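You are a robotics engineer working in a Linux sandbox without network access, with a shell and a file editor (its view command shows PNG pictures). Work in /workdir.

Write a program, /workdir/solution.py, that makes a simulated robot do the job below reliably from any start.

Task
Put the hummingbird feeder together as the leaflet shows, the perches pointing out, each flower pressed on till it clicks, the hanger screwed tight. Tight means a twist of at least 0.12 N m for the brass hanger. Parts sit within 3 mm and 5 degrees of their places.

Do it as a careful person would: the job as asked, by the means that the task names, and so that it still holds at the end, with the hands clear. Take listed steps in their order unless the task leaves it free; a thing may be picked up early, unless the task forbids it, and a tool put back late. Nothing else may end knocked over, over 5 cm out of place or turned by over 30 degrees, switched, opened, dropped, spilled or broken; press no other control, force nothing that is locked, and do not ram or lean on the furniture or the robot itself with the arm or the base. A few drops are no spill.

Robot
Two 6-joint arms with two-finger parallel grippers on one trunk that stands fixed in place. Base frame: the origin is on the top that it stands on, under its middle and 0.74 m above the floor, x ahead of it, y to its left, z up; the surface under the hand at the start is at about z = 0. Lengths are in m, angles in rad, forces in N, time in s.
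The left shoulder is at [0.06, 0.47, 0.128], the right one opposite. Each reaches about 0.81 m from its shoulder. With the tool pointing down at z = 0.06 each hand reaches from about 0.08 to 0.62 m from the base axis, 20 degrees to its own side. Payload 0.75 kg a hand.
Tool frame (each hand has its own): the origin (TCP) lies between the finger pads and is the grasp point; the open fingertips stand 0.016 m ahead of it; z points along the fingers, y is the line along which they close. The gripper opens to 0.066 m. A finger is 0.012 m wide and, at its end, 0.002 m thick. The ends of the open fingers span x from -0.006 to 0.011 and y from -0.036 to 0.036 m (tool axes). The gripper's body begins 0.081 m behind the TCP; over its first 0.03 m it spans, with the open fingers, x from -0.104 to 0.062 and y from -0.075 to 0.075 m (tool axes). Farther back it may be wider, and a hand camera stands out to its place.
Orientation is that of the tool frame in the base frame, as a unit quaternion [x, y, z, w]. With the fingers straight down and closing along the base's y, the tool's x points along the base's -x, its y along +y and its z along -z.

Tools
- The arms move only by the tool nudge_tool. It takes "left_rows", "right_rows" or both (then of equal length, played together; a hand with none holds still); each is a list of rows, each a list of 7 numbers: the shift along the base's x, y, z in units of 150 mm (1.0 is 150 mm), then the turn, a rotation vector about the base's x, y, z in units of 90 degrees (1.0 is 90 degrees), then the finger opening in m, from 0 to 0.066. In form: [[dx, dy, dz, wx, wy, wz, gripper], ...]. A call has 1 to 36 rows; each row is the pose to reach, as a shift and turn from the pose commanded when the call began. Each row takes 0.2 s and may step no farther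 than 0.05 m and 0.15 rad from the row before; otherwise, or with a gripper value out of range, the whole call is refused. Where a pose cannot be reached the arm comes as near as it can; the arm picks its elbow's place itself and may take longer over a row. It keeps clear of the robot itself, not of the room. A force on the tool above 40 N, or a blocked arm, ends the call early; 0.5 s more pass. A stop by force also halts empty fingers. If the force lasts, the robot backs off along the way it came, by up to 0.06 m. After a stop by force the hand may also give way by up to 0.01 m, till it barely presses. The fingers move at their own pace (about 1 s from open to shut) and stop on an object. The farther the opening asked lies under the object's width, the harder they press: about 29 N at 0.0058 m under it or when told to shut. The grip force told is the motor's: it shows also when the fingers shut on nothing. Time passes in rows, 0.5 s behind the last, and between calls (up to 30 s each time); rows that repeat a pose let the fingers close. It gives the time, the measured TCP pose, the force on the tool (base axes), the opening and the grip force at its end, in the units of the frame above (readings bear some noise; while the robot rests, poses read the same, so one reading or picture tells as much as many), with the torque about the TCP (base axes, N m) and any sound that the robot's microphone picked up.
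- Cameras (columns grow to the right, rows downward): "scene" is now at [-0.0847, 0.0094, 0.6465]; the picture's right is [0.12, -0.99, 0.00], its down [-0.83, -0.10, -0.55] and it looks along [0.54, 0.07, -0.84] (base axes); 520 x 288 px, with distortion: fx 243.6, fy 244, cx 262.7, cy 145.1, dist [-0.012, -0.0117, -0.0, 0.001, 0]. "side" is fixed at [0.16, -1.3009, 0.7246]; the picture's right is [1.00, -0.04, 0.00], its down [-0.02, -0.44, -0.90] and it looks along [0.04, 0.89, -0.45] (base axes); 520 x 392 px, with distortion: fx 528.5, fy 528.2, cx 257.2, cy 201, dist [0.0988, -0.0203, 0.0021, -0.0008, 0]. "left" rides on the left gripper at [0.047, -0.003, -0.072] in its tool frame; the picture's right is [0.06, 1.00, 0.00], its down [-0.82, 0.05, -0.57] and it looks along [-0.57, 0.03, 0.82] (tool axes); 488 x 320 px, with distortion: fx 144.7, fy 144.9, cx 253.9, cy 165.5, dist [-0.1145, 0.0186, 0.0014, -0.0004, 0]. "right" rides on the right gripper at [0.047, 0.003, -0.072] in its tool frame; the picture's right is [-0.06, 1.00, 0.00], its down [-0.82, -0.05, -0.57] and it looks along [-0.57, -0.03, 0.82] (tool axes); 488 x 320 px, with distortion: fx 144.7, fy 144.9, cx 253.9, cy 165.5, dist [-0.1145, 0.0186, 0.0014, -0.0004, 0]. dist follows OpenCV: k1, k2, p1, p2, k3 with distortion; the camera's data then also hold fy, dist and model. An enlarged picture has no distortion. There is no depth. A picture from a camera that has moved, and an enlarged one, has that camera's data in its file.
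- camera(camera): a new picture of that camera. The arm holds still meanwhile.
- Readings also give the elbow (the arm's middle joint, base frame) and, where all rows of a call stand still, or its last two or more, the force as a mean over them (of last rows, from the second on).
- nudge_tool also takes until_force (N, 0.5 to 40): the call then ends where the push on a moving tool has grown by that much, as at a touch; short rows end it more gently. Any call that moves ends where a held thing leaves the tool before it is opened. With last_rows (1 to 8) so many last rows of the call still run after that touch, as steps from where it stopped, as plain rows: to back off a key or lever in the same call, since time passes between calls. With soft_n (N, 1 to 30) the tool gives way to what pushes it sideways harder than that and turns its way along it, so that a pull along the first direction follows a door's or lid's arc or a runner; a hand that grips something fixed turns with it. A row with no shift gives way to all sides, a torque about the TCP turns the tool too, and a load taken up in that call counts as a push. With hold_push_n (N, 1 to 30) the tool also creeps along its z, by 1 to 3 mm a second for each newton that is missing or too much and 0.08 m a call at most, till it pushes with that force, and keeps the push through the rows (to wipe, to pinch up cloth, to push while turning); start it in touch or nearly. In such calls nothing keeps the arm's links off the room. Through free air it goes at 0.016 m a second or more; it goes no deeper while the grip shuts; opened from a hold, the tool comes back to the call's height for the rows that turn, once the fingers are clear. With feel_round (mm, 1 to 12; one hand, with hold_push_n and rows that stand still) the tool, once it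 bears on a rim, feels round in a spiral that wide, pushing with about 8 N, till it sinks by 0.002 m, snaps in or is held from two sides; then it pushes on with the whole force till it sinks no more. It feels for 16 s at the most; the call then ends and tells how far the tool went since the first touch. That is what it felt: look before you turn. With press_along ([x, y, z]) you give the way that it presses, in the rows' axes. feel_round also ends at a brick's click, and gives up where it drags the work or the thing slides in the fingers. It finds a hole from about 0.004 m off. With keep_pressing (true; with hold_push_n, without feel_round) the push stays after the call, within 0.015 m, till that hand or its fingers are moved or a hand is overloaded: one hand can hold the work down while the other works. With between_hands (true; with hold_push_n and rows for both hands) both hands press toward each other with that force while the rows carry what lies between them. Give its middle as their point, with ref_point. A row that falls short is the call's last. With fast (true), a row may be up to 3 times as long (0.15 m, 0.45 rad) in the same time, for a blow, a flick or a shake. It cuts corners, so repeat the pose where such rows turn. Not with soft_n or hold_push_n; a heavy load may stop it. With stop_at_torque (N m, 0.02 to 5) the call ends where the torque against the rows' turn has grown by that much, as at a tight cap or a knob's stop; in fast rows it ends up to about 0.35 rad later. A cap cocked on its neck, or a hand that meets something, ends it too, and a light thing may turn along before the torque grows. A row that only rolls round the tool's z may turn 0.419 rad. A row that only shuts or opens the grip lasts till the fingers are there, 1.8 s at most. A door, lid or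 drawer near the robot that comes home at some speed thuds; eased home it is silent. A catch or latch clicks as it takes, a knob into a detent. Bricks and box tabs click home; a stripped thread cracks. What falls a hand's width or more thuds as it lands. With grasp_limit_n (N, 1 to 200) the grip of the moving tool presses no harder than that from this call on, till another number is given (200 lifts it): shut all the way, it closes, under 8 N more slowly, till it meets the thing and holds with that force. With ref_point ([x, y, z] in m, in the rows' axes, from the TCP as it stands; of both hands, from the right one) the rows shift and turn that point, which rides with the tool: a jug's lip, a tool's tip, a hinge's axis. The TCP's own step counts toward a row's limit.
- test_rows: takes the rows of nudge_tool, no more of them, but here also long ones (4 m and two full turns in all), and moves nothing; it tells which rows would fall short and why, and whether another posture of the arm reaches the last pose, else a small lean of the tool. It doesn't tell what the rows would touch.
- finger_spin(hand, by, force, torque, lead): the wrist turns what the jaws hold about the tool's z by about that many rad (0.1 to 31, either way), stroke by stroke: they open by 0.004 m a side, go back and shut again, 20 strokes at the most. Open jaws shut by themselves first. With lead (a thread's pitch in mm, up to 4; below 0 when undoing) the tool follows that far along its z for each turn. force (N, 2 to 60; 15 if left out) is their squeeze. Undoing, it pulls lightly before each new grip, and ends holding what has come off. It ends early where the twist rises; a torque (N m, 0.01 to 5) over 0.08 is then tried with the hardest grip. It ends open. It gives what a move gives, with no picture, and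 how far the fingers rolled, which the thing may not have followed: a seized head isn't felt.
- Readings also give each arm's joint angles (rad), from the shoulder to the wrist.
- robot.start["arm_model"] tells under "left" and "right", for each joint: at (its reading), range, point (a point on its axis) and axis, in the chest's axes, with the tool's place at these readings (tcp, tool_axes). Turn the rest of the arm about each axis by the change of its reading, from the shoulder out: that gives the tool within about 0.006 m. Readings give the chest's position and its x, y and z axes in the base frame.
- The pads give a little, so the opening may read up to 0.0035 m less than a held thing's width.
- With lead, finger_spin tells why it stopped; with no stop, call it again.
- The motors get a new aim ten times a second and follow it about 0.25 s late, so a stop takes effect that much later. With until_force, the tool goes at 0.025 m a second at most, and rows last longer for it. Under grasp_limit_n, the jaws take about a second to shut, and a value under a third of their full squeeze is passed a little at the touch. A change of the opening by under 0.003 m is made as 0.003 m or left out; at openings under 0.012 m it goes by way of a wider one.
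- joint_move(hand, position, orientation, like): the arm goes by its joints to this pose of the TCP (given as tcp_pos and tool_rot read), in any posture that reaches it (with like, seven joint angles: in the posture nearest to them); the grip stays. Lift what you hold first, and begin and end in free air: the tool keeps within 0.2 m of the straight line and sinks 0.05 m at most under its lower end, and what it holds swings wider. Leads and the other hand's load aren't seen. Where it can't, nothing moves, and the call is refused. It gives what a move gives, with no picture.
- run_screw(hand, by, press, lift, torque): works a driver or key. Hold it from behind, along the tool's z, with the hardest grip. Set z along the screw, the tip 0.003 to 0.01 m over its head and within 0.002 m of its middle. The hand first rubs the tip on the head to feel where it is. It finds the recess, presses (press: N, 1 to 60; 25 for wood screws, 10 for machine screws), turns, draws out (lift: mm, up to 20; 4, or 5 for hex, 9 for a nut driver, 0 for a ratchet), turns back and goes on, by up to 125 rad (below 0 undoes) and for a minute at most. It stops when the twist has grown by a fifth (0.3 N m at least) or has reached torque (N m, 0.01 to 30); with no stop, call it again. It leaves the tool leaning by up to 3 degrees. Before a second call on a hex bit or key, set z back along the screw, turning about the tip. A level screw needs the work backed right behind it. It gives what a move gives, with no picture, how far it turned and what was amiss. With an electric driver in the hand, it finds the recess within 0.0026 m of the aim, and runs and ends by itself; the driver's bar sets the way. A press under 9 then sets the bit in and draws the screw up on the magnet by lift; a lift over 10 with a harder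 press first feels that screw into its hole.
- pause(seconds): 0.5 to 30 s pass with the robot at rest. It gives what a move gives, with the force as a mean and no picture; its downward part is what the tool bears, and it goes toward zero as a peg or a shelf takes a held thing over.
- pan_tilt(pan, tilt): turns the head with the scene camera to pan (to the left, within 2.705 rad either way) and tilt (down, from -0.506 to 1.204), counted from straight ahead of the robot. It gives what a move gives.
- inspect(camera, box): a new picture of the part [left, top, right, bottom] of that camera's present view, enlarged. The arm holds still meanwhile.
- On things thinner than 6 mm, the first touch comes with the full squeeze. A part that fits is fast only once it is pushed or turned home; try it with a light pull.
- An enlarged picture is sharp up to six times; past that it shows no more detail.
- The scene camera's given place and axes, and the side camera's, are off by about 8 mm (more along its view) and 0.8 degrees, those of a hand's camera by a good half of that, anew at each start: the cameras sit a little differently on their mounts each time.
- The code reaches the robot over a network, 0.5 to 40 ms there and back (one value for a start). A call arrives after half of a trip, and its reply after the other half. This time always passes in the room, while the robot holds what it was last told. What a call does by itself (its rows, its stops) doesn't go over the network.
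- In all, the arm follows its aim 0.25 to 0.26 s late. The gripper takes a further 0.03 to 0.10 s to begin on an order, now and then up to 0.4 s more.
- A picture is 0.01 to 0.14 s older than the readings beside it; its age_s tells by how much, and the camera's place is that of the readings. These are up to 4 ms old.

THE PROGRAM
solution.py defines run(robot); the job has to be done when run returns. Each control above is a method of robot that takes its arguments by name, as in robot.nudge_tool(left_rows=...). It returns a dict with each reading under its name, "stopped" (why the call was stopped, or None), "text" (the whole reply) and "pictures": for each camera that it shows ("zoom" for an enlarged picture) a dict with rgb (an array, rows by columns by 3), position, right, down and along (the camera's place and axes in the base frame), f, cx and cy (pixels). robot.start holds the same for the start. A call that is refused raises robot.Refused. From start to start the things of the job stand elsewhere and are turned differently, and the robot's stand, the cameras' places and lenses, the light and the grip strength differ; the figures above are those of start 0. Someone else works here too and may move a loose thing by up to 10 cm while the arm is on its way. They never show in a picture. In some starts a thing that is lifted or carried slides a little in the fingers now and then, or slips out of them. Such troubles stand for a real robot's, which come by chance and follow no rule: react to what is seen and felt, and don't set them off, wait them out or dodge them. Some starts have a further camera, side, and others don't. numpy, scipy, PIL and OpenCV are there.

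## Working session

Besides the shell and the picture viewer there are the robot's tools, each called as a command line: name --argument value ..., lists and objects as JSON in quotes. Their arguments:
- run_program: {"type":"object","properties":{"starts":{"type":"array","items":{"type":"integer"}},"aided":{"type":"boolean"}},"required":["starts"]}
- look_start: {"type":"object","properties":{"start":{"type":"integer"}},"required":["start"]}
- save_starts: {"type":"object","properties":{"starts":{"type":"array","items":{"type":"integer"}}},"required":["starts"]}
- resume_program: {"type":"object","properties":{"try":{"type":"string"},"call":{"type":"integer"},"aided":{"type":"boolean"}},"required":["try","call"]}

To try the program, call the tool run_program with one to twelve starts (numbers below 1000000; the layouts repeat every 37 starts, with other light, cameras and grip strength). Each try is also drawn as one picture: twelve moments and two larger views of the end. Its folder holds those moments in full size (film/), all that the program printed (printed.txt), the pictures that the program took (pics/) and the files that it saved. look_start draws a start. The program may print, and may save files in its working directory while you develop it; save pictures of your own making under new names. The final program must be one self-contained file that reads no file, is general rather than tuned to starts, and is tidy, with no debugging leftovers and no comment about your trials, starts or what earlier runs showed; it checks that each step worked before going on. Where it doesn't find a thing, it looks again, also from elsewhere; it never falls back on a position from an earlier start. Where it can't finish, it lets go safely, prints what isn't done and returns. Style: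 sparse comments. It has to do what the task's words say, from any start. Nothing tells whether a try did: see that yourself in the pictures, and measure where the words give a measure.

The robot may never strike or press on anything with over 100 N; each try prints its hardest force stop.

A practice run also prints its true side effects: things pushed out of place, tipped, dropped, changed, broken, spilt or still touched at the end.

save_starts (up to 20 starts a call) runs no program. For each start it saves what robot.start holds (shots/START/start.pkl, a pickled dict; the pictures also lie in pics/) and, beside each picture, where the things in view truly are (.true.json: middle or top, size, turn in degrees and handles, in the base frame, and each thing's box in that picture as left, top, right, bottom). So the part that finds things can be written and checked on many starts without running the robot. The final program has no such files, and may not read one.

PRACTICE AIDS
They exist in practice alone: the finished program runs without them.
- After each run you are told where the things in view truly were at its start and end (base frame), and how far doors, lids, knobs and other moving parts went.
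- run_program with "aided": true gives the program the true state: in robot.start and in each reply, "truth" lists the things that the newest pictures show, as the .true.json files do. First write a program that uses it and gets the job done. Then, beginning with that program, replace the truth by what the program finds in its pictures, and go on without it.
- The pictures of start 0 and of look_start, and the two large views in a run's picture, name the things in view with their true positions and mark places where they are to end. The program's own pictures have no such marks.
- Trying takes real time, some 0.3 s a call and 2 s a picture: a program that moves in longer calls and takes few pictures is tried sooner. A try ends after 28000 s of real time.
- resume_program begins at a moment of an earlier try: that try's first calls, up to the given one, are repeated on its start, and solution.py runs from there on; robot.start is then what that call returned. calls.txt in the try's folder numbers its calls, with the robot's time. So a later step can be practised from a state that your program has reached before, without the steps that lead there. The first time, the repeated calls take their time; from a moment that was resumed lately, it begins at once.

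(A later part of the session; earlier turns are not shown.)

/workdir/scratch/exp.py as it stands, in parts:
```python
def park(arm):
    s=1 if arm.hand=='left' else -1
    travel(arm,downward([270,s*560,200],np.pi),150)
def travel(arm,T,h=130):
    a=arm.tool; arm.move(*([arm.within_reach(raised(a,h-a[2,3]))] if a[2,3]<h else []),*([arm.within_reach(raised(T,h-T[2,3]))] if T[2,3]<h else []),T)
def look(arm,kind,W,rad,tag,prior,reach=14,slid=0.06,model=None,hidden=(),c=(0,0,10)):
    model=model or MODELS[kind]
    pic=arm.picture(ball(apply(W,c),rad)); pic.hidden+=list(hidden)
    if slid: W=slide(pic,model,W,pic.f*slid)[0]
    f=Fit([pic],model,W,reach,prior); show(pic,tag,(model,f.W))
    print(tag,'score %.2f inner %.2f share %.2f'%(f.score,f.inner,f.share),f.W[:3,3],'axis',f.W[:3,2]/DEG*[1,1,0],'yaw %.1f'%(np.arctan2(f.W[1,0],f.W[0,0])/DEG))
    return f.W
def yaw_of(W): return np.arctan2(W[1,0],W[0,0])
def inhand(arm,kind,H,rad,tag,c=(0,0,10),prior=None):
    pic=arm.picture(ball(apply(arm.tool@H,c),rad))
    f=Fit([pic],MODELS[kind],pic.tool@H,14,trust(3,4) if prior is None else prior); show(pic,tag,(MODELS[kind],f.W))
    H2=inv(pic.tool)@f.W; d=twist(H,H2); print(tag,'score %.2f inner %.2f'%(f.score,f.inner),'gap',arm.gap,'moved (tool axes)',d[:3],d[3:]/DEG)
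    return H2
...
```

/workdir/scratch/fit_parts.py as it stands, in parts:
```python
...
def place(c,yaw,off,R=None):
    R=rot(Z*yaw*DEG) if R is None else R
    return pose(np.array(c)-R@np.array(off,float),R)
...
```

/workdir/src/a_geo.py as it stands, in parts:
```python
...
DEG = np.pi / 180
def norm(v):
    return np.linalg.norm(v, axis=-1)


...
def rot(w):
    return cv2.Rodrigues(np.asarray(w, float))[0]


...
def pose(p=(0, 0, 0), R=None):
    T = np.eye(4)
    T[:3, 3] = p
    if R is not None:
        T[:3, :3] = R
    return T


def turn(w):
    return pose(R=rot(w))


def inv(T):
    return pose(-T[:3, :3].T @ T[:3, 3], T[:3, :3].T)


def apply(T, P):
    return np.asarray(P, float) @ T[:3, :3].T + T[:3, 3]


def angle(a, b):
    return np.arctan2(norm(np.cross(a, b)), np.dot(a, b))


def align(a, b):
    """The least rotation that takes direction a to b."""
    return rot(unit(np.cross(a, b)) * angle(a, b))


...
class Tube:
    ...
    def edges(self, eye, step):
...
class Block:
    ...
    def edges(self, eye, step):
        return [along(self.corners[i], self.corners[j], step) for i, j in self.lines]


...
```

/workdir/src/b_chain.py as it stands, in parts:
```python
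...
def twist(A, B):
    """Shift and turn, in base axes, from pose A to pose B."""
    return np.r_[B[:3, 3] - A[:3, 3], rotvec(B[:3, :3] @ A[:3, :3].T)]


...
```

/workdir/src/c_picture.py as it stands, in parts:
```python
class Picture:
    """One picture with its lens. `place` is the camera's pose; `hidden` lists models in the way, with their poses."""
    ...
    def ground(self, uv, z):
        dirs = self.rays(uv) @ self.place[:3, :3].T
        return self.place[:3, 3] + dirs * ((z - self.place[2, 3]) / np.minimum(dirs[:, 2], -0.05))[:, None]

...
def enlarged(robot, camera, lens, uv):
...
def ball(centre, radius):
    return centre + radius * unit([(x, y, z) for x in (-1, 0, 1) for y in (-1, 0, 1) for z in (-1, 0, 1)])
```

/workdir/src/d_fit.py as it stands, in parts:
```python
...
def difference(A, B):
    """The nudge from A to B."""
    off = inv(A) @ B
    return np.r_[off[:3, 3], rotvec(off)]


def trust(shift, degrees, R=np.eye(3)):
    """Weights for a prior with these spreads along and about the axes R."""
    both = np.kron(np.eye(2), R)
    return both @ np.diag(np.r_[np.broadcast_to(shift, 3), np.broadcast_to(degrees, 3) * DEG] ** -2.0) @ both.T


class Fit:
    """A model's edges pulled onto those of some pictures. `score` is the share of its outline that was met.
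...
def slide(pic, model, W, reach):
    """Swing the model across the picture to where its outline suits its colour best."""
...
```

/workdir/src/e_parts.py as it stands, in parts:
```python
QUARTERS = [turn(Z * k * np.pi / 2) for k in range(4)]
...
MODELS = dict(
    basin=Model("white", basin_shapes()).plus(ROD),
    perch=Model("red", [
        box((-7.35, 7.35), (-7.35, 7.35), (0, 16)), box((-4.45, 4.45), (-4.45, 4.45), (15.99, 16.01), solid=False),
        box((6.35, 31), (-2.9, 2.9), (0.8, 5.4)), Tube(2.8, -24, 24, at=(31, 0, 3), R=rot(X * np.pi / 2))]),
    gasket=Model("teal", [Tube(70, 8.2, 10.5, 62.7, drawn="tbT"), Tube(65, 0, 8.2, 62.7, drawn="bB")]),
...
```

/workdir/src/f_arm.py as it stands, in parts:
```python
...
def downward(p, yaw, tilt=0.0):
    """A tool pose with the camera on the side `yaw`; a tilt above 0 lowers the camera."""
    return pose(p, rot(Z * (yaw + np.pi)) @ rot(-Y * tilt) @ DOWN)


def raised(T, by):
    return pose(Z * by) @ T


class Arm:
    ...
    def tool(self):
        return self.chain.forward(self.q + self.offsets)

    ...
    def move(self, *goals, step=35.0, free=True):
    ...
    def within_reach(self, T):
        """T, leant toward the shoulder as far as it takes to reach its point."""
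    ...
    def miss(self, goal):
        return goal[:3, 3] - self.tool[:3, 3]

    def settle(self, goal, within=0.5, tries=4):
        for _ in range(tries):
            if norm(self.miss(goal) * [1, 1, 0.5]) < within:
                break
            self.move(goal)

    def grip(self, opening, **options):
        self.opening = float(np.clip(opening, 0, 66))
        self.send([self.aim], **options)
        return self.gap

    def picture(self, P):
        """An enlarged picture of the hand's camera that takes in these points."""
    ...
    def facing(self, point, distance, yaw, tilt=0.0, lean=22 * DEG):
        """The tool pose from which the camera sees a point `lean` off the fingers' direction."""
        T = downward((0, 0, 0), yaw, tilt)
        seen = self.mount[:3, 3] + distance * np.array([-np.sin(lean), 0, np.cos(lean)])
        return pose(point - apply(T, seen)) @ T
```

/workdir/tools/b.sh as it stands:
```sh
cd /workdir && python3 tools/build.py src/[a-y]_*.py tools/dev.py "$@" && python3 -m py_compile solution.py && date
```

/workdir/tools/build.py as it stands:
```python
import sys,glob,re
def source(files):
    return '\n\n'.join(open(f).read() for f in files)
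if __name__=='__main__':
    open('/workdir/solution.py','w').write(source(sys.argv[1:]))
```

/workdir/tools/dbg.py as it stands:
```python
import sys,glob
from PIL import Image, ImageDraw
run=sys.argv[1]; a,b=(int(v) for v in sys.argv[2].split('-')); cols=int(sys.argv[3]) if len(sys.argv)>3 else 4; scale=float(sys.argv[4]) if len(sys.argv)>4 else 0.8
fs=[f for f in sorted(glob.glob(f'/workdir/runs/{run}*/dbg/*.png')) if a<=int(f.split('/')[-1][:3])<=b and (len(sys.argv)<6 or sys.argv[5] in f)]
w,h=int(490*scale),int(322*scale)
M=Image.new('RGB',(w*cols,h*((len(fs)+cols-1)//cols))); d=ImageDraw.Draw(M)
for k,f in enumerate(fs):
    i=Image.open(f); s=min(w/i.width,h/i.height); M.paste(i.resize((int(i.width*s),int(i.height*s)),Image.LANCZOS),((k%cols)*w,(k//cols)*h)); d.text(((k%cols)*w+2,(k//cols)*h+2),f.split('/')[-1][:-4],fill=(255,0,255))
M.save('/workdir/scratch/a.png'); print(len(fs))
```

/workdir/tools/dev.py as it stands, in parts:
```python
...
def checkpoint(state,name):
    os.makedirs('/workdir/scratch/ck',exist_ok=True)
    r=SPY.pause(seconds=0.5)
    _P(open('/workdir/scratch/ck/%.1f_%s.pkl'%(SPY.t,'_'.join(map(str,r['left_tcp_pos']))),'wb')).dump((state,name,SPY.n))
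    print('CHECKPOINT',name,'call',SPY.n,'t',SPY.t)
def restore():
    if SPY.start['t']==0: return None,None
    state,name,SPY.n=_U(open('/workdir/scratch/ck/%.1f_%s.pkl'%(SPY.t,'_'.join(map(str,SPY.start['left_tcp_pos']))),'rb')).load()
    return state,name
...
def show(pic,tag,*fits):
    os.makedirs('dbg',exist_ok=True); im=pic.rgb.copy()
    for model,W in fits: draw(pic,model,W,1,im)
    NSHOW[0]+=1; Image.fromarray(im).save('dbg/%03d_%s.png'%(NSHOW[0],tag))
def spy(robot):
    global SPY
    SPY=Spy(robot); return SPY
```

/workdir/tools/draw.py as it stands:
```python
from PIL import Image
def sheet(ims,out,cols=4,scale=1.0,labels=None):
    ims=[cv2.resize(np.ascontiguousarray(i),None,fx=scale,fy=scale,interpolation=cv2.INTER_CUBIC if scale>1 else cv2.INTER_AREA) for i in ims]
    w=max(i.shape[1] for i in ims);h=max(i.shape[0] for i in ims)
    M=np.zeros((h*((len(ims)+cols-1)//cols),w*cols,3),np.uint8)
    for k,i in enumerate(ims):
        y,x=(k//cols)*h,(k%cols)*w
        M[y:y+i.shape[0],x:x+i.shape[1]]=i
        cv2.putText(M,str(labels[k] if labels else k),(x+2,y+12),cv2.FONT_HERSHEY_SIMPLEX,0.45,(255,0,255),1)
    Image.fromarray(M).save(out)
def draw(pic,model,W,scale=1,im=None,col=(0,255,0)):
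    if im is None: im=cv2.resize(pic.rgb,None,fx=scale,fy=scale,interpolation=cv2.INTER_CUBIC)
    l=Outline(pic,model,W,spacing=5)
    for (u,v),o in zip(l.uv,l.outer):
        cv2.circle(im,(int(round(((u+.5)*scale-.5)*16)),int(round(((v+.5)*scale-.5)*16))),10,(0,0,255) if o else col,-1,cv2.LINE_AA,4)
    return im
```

View /workdir/scratch/a.png

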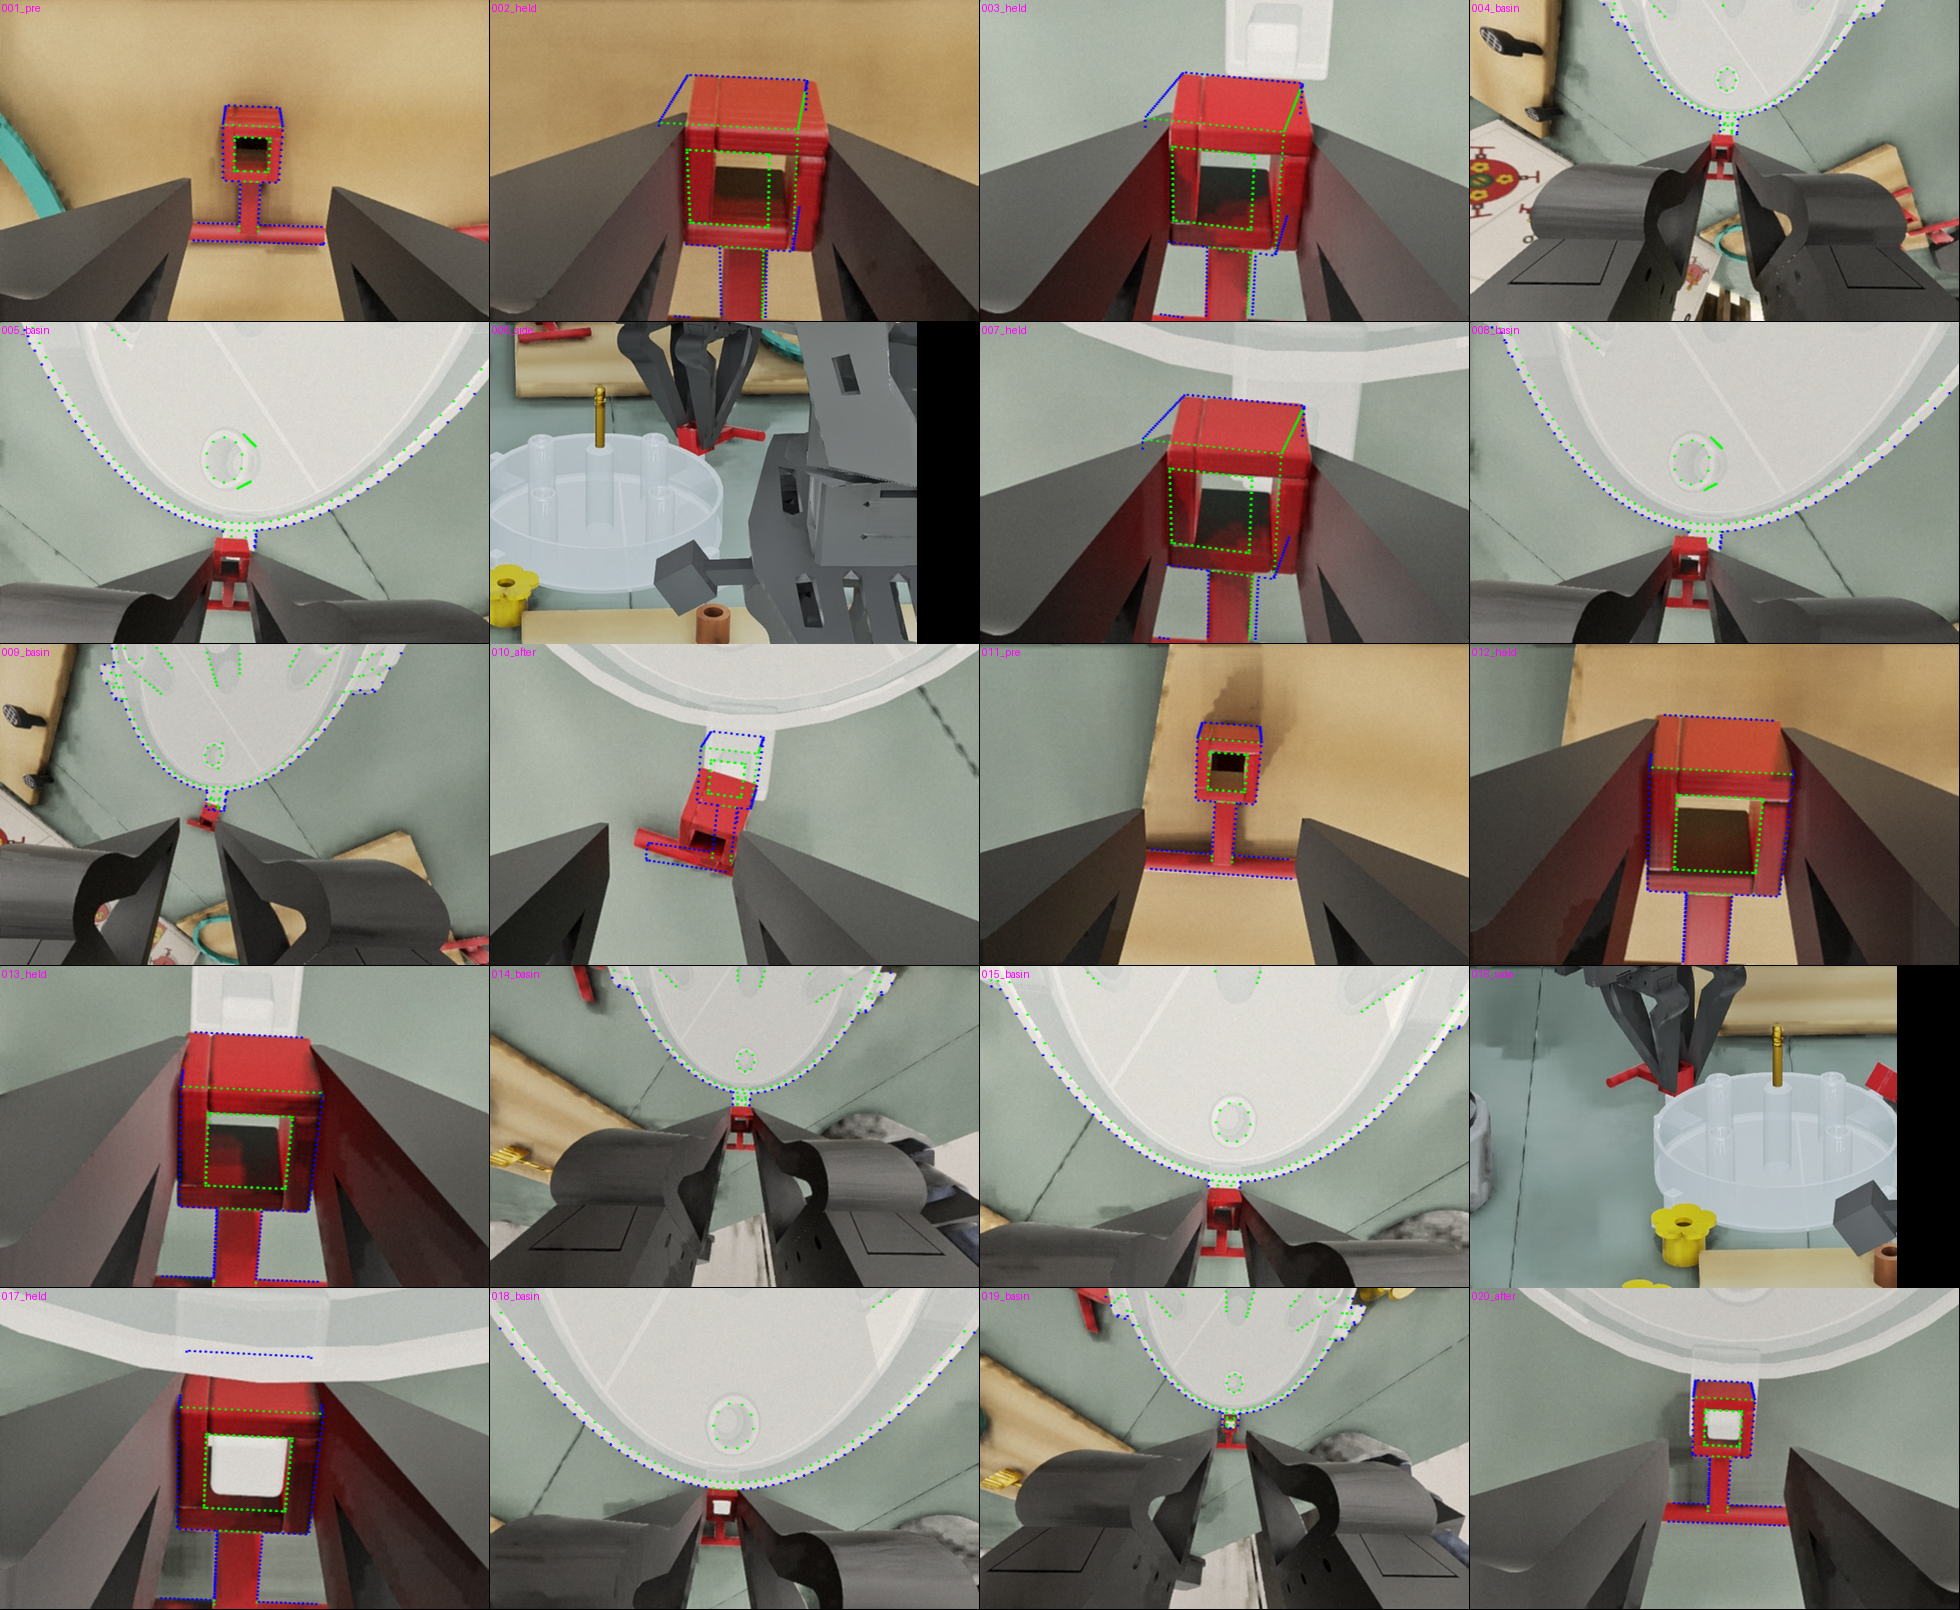

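```bash
cd /workdir
cat > src/h_find.py <<'E'
MIDDLES = dict(basin=(0, 0, 20), perch=(13, 0, 7), gasket=(0, 0, 6), cover=(0, 0, 10), guard=(0, 0, 15),
               flower=(0, 0, 13), moat=(0, 0, 12), hanger=(0, 0, 34))
RADII = dict(basin=97, perch=33, gasket=72, cover=76, guard=16, flower=21, moat=29, hanger=45)


def surface(model):
    """Points all over the edges of a model."""
    return np.vstack([P for eye in (X, Y) for shape in model.shapes for P, _ in shape.edges(eye * 500 + 30, 2.5)])


POINTS = {kind: surface(model) for kind, model in MODELS.items()}


def attitudes(kind):
    """The ways a part may lie, each with a handicap for being unlikely."""
    def round_(count, R=np.eye(3), handicap=0.0, period=360):
        return [(rot(Z * DEG * period * k / count) @ R, handicap) for k in range(count)]

    def tipped(degrees, spin=0):
        return rot(Y * degrees * DEG) @ rot(Z * spin * DEG)

    if kind == "perch":
        return (round_(24) + round_(24, tipped(-22), 0.02) + round_(24, tipped(20), 0.02)
                + round_(24, rot(X * 0.35), 0.02) + round_(24, rot(-X * 0.35), 0.02) + round_(24, tipped(-157), 0.08)
                + round_(18, tipped(-90), 0.1) + round_(18, tipped(-30, 0) @ rot(X * np.pi / 2), 0.1)
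                + round_(18, tipped(-30, 0) @ rot(-X * np.pi / 2), 0.1))
    if kind == "flower":
        return (round_(5, period=72) + round_(5, tipped(180), 0.05, 72) + round_(20, tipped(77), 0.02)
                + round_(20, tipped(72, 36), 0.02) + round_(10, tipped(35), 0.06) + round_(12, tipped(105), 0.06))
    if kind == "guard":
        return round_(1) + round_(1, tipped(180), 0.05) + round_(20, tipped(78), 0.02) + round_(12, tipped(110), 0.06)
    if kind == "hanger":
        return sum((round_(30, tipped(92, spin)) for spin in (0, 45, 90, 135)), round_(8, period=180))
    if kind == "moat":
        return round_(1) + round_(1, tipped(165), 0.08) + round_(16, tipped(85), 0.08)
    if kind == "gasket":
        return round_(1) + round_(1, tipped(180), 0.08)
    return round_(9, period=90)


def middle_of(kind, W):
    return apply(W, MIDDLES[kind])


def resting(kind, R, at, floor):
    W = pose(at - R @ MIDDLES[kind], R)
    return raised(W, floor - apply(W, POINTS[kind])[:, 2].min())


def identify(pic, kind, at, floor=5.0, reach=14.0):
    """The best fit of a part of this kind about a place on the table."""
    model, trials = MODELS[kind], []
    pixels = pic.f / norm(at - pic.place[:3, 3])
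    for R, handicap in attitudes(kind):
        W = resting(kind, R, at, floor)
        W = pose(pic.ground(pic.pixels(at), middle_of(kind, W)[2])[0] - middle_of(kind, W)) @ W
        W, score = slide(pic, model, W, reach * pixels)
        trials.append((score - handicap, handicap, W))
    best, tried = None, []
    for score, handicap, W in sorted(trials, key=lambda t: -t[0]):
        alike = sum(angle(W[:3, 2], V[:3, 2]) < 0.6 for V in tried)
        if len(tried) == 7 or score < 0.15:
            break
        if alike < 3:
            tried.append(W)
            fit = Fit([pic], model, W, np.clip(3 * pixels, 6, 16), trust(10, 12))
            fit = Fit([pic], model, fit.W, 6, trust(10, 12), W)
            fit.worth = fit.score + 0.4 * fit.inner - handicap
            if best is None or fit.worth > best.worth:
                best = fit
    return best
E
python3 - <<'E'
s=open('/workdir/scratch/exp.py').read()
s=s[:s.index('def inhand(')]+'''def centred(H,c):
    y=H[:3,:3].T@Y; k=np.argmax(np.abs(y)*[1,1,0])
    return y,k
def inhand(arm,kind,H,rad,tag,c=(0,0,10),prior=None):
    pic=arm.picture(ball(apply(arm.tool@H,c),rad))
    f=Fit([pic],MODELS[kind],pic.tool@H,14,trust([3,0.3,3],[1,5,1],H[:3,:3].T) if prior is None else prior); show(pic,tag,(MODELS[kind],f.W))
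    H2=inv(pic.tool)@f.W; d=twist(H,H2); print(tag,'score %.2f inner %.2f'%(f.score,f.inner),'gap',arm.gap,'moved (tool axes)',d[:3],d[3:]/DEG)
    return H2
def side_shot(P,r,tag,cam='side'):
    lens=Picture(STATE[cam]); pic=enlarged(SPY,cam,lens,lens.pixels(ball(np.array(P),r))); show(pic,tag)
def find(arm,kind,at,yaw=np.pi):
    at=np.array(at,float); arm.opening=66
    travel(arm,arm.within_reach(arm.facing(at,175+RADII[kind],yaw,-10*DEG)))
    pic=arm.picture(ball(at,RADII[kind]+25)); t=time.time(); f=identify(pic,kind,at); show(pic,'find',(MODELS[kind],f.W))
    print('find',kind,'score %.2f inner %.2f'%(f.score,f.inner),f.W[:3,3],f.W[:3,2],'%.1f s'%(time.time()-t)); return f.W
def pick(arm,kind,W,G,opening,above,centre,prior=None,**kw):
    arm.opening=opening; travel(arm,W@G@pose(-Z*40))
    W2=look(arm,kind,W,RADII[kind]+8,'pre',trust(5,4) if prior is None else prior,c=MIDDLES[kind],slid=0.03)
    if kind in('guard','moat','gasket'): W2=pose(W2[:3,3],align(W[:3,2],W2[:3,2])@W[:3,:3])
    W=W2
    arm.move(W@G@pose(-Z*above)); arm.settle(W@G@pose(-Z*above),0.8); arm.move(W@G,step=5); print('miss',arm.miss(W@G))
    arm.grip(0,**kw); print('gap',arm.gap,arm.reply[arm.hand+'_finger_force']); H=inv(arm.tool)@W
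    c=apply(H,centre); H=pose(c*[1,0,1]-inv(G)[:3,:3]@centre,inv(G)[:3,:3])
    arm.move(raised(arm.tool,25),step=10)
    return H
def rel(A,B): return difference(A,B)/np.r_[1,1,1,DEG,DEG,DEG]
def lower(arm,T,zs):
    for z in zs:
        arm.move(raised(T,z),free=False,step=2); print(z,-arm.miss(T),arm.force)
        if -arm.miss(T)[2]-z>4: break
def run(robot):
    global STATE
    robot=spy(robot); STATE,name=restore()
    L=STATE['L']; R=STATE['R']; B=STATE['B']
    for k,c in ((0,[285,78,15]),(2,[157,366,13]),(3,[219,363,18])):
        W=find(L,'perch',c)
        H=pick(L,'perch',W,downward([2.5,0,5+15.3],np.pi),26,14,np.array([0,0,8]))
        seat=QUARTERS[k]@pose([83,0,7.5]); T=B@seat@inv(H)
        travel(L,raised(T,45))
        H=inhand(L,'perch',H,18,'held')
        B=look(L,'basin',B,75,'basin',trust(5,0.3),hidden=[(MODELS['perch'],L.tool@H)],slid=0,c=apply(seat,[-35,0,0]))
        T=B@seat@inv(H); L.move(raised(T,17)); L.settle(raised(T,17),0.5,6); print('miss',L.miss(raised(T,17)))
        lower(L,T,(13,8,2,-3))
        L.grip(22); L.move(raised(L.tool,45),step=15,free=False)
        B=look(L,'basin',B,75,'basin',trust(5,0.3),slid=0,c=apply(seat,[-35,0,0]))
        W=look(L,'perch',B@seat,40,'after',trust(10,3),c=(13,0,8),slid=0)
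        print('perch in basin',rel(B@seat,W))
    STATE['B']=B; checkpoint(STATE,'perches')
    W=find(L,'gasket',[391,264,15]); W=pose(W[:3,3],align(Z,W[:3,2]))
    G=downward([2.5,66.3,2+15.3],np.pi)
    H=pick(L,'gasket',W,G,22,14,np.array([0,66.3,6]))
    side_shot(L.tool[:3,3]-Y*60,90,'gasket')
    H=inhand(L,'gasket',H,70,'held',prior=trust(3,5))
    seat=turn(Z*-45*DEG)@pose([0,0,21.8]); T=B@seat@inv(H); travel(L,raised(T,85),140)
    H=inhand(L,'gasket',H,70,'held',prior=trust(3,5))
    B=look(L,'basin',B,95,'basin',trust(5,0.3),hidden=[(MODELS['gasket'],L.tool@H)],slid=0)
    T=B@seat@inv(H); L.move(raised(T,14)); L.settle(raised(T,14),0.7); side_shot(apply(B,[0,0,30]),90,'gasket')
    lower(L,T,(10,6,2,-1,-3)); side_shot(apply(B,[0,0,30]),90,'gasket')
    L.grip(18); L.move(raised(L.tool,110),step=15,free=False); side_shot(apply(B,[0,0,30]),90,'gasket')
    W=look(L,'gasket',B@seat,80,'after',trust(10,3),slid=0); print('gasket in basin',rel(B@seat,W))
    park(L); STATE['B']=B; checkpoint(STATE,'gasket')
'''
open('/workdir/scratch/exp.py','w').write(s)
E
sh tools/b.sh scratch/exp.py; ls runs
```

```text
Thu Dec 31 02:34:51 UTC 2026
002_start1
003_start0
004_start0
005_start0
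006_start0
007_start0
008_start0
009_start0
```

resume_program --try "009_start0" --call 128

```text
start 0: the program crashed; ended at 158 s after 0 calls; force stops 0; side effects: none; picture: runs/010_start0/film.png
truly, at the start (base frame, m): nectar basin middle [0.201, 0.066, 0.047], turned 49.0 degrees; feeder perch middle [0.188, 0.275, 0.018], turned -79.0 degrees; feeder perch middle [0.157, 0.366, 0.013], turned -83.0 degrees; feeder perch middle [0.268, 0.243, 0.018], turned 90.0 degrees; feeder perch middle [0.219, 0.363, 0.018], turned 8.0 degrees; basin gasket middle [0.391, 0.264, 0.015], turned -90.0 degrees; feeder cover middle [0.394, -0.262, 0.027], turned 5.0 degrees; bee guard middle [0.347, -0.094, 0.023], turned -14.0 degrees; bee guard middle [0.409, -0.082, 0.013], turned -71.0 degrees; bee guard middle [0.283, -0.195, 0.023], turned -50.0 degrees; bee guard middle [0.283, -0.297, 0.023], turned 88.0 degrees; ant moat middle [0.355, 0.382, 0.023], turned -90.0 degrees; feeder flower middle [0.157, -0.08, 0.011], turned 173.0 degrees; feeder flower middle [0.135, -0.159, 0.011], turned -98.0 degrees; feeder flower middle [0.15, -0.263, 0.014], turned -83.0 degrees; feeder flower middle [0.184, -0.343, 0.014], turned 8.0 degrees
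truly, at the end (base frame, m): nectar basin middle [0.212, 0.009, 0.047], turned 89.0 degrees; feeder perch middle [0.144, 0.079, 0.016], turned 135.0 degrees; feeder perch middle [0.157, 0.366, 0.013], turned -83.0 degrees; feeder perch middle [0.285, 0.078, 0.018], turned 34.0 degrees; feeder perch middle [0.219, 0.363, 0.018], turned 8.0 degrees; basin gasket middle [0.391, 0.264, 0.015], turned -90.0 degrees; feeder cover middle [0.394, -0.262, 0.027], turned 5.0 degrees; bee guard middle [0.347, -0.094, 0.023], turned -14.0 degrees; bee guard middle [0.409, -0.082, 0.013], turned -71.0 degrees; bee guard middle [0.283, -0.195, 0.023], turned -50.0 degrees; bee guard middle [0.283, -0.297, 0.023], turned 88.0 degrees; ant moat middle [0.355, 0.382, 0.023], turned -90.0 degrees; feeder flower middle [0.157, -0.08, 0.011], turned 173.0 degrees; feeder flower middle [0.135, -0.159, 0.011], turned -98.0 degrees; feeder flower middle [0.15, -0.263, 0.014], turned -83.0 degrees; feeder flower middle [0.184, -0.343, 0.014], turned 8.0 degrees
Traceback (most recent call last):
  File "solution.py", line 931, in run
    robot=spy(robot); STATE,name=restore()
                                 ~~~~~~~^^
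  File "solution.py", line 874, in restore
    state,name,SPY.n=_U(open('/workdir/scratch/ck/%.1f_%s.pkl'%(SPY.t,'_'.join(map(str,SPY.start['left_tcp_pos']))),'rb')).load()
                        ~~~~^^^^^^^^^^^^^^^^^^^^^^^^^^^^^^^^^^^^^^^^^^^^^^^^^^^^^^^^^^^^^^^^^^^^^^^^^^^^^^^^^^^^^^^^^^^^^
FileNotFoundError: [Errno 2] No such file or directory: '/workdir/scratch/ck/158.1_0.1519_0.0671_0.0764.pkl'
```

```bash
cd /workdir && ls -la . scratch scratch/ck src tools runs && cat tools/dev.py tools/b.sh
```

```text
.:
total 88
drwxr-xr-x 10 agent agent  4096 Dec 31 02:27 .
drwxr-xr-x 22 root  root   4096 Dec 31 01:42 ..
drwxr-xr-x  2 agent agent  4096 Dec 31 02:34 __pycache__
drwxr-xr-x  2 agent agent  4096 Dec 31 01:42 pics
drwxr-xr-x 11 agent agent  4096 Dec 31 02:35 runs
drwxr-xr-x  3 agent agent  4096 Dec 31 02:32 scratch
drwxr-xr-x 22 agent agent  4096 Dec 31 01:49 shots
-rw-r--r--  1 agent agent 43048 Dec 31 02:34 solution.py
drwxr-xr-x  2 agent agent  4096 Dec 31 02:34 src
drwxr-xr-x  3 agent agent  4096 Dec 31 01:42 start0
drwxr-xr-x  2 agent agent  4096 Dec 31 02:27 tools

runs:
total 44
drwxr-xr-x 11 agent agent 4096 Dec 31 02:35 .
drwxr-xr-x 10 agent agent 4096 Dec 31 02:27 ..
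drwxr-xr-x  3 agent agent 4096 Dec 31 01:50 002_start1
drwxr-xr-x  4 agent agent 4096 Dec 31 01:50 003_start0
drwxr-xr-x  4 agent agent 4096 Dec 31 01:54 004_start0
drwxr-xr-x  4 agent agent 4096 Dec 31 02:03 005_start0
drwxr-xr-x  4 agent agent 4096 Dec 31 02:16 006_start0
drwxr-xr-x  4 agent agent 4096 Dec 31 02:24 007_start0
drwxr-xr-x  4 agent agent 4096 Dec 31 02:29 008_start0
drwxr-xr-x  5 agent agent 4096 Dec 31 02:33 009_start0
drwxr-xr-x  3 agent agent 4096 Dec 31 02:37 010_start0

scratch:
total 212908
drwxr-xr-x  3 agent agent     4096 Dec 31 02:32 .
drwxr-xr-x 10 agent agent     4096 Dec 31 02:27 ..
-rw-r--r--  1 agent agent  4116495 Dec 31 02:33 a.png
-rw-r--r--  1 agent agent       96 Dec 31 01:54 an1.py
-rw-r--r--  1 agent agent  2547762 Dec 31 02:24 b.png
-rw-r--r--  1 agent agent 78273227 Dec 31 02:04 basin_views.pkl
-rw-r--r--  1 agent agent 65581862 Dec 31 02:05 basin_views2.pkl
-rw-r--r--  1 agent agent 65581862 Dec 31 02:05 basin_views3.pkl
-rw-r--r--  1 agent agent  1784617 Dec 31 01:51 c.png
drwxr-xr-x  2 agent agent     4096 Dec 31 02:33 ck
-rw-r--r--  1 agent agent     1816 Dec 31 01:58 dev_arm.py
-rw-r--r--  1 agent agent     4665 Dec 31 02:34 exp.py
-rw-r--r--  1 agent agent     1450 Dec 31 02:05 fit_arm.py
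-rw-r--r--  1 agent agent     1718 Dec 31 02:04 fit_basin.py
-rw-r--r--  1 agent agent     1670 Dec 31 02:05 fit_basin2.py
-rw-r--r--  1 agent agent     1208 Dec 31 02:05 fit_basin3.py
-rw-r--r--  1 agent agent     2035 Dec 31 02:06 fit_fing.py
-rw-r--r--  1 agent agent     2194 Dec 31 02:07 fit_fing2.py
-rw-r--r--  1 agent agent     5074 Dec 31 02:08 fit_parts.py
-rw-r--r--  1 agent agent    24763 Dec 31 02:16 o.txt
-rw-r--r--  1 agent agent      895 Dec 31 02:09 t1.py
-rw-r--r--  1 agent agent      154 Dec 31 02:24 t2.py
-rw-r--r--  1 agent agent      688 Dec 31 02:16 t3.py
-rw-r--r--  1 agent agent     1231 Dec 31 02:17 t4.py
-rw-r--r--  1 agent agent     1066 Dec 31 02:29 t5.py

scratch/ck:
total 10376
drwxr-xr-x 2 agent agent    4096 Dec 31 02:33 .
drwxr-xr-x 3 agent agent    4096 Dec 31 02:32 ..
-rw-r--r-- 1 agent agent 5306020 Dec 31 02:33 158.1_0.1517_0.0673_0.0765.pkl
-rw-r--r-- 1 agent agent 5306022 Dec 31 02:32 86.7_0.2761_0.5567_0.2108.pkl

src:
total 52
drwxr-xr-x  2 agent agent 4096 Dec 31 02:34 .
drwxr-xr-x 10 agent agent 4096 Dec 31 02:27 ..
-rw-r--r--  1 agent agent 7052 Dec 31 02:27 a_geo.py
-rw-r--r--  1 agent agent 2691 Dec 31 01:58 b_chain.py
-rw-r--r--  1 agent agent 2949 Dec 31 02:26 c_picture.py
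-rw-r--r--  1 agent agent 6973 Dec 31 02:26 d_fit.py
-rw-r--r--  1 agent agent 2671 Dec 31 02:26 e_parts.py
-rw-r--r--  1 agent agent 7527 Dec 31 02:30 f_arm.py
-rw-r--r--  1 agent agent 3387 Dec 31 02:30 g_calibrate.py
-rw-r--r--  1 agent agent 3295 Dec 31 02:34 h_find.py

tools:
total 40
drwxr-xr-x  2 agent agent 4096 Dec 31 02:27 .
drwxr-xr-x 10 agent agent 4096 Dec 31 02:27 ..
-rw-r--r--  1 agent agent  116 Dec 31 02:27 b.sh
-rw-r--r--  1 agent agent  182 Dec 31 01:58 build.py
-rw-r--r--  1 agent agent  763 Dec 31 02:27 dbg.py
-rw-r--r--  1 agent agent 1820 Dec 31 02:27 dev.py
-rw-r--r--  1 agent agent  968 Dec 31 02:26 draw.py
-rw-r--r--  1 agent agent  321 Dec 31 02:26 lib.py
-rw-r--r--  1 agent agent  688 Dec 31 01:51 mont.py
-rw-r--r--  1 agent agent  774 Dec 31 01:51 truth.py
import pickle, time, os, glob, io, sys
np.set_printoptions(precision=2,suppress=True,linewidth=200)
exec(open('/workdir/tools/draw.py').read())
class Spy:
    def __init__(s,robot): s.r=robot; s.start=robot.start; s.Refused=robot.Refused; s.n=0; s.t=robot.start['t']; s.last=robot.start
    def __getattr__(s,k):
        f=getattr(s.r,k)
        def call(**kw):
            r=f(**kw); s.n+=1
            if 't' in r: s.t=r['t']; s.last=r
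            for line in r['text'].split('\n'):
                if not line.startswith(('left','right','t:','chest','head','picture','zoom','scene')) and line.strip() and k not in('inspect','camera'): print('   >>',k,line[:400])
            return r
        return call
class _P(pickle.Pickler):
    def persistent_id(s,o):
        if isinstance(o,Spy): return 'robot'
        if isinstance(o,type) and o.__name__ in globals() and globals()[o.__name__] is o and o.__module__==Spy.__module__: return o.__name__
class _U(pickle.Unpickler):
    def persistent_load(s,k): return SPY if k=='robot' else globals()[k]
def checkpoint(state,name):
    os.makedirs('/workdir/scratch/ck',exist_ok=True)
    r=SPY.pause(seconds=0.5)
    _P(open('/workdir/scratch/ck/%.1f_%s.pkl'%(SPY.t,'_'.join(map(str,r['left_tcp_pos']))),'wb')).dump((state,name,SPY.n))
    print('CHECKPOINT',name,'call',SPY.n,'t',SPY.t)
def restore():
    if SPY.start['t']==0: return None,None
    state,name,SPY.n=_U(open('/workdir/scratch/ck/%.1f_%s.pkl'%(SPY.t,'_'.join(map(str,SPY.start['left_tcp_pos']))),'rb')).load()
    return state,name
NSHOW=[0]
def show(pic,tag,*fits):
    os.makedirs('dbg',exist_ok=True); im=pic.rgb.copy()
    for model,W in fits: draw(pic,model,W,1,im)
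    NSHOW[0]+=1; Image.fromarray(im).save('dbg/%03d_%s.png'%(NSHOW[0],tag))
def spy(robot):
    global SPY
    SPY=Spy(robot); return SPY
cd /workdir && python3 tools/build.py src/[a-y]_*.py tools/dev.py "$@" && python3 -m py_compile solution.py && date
```

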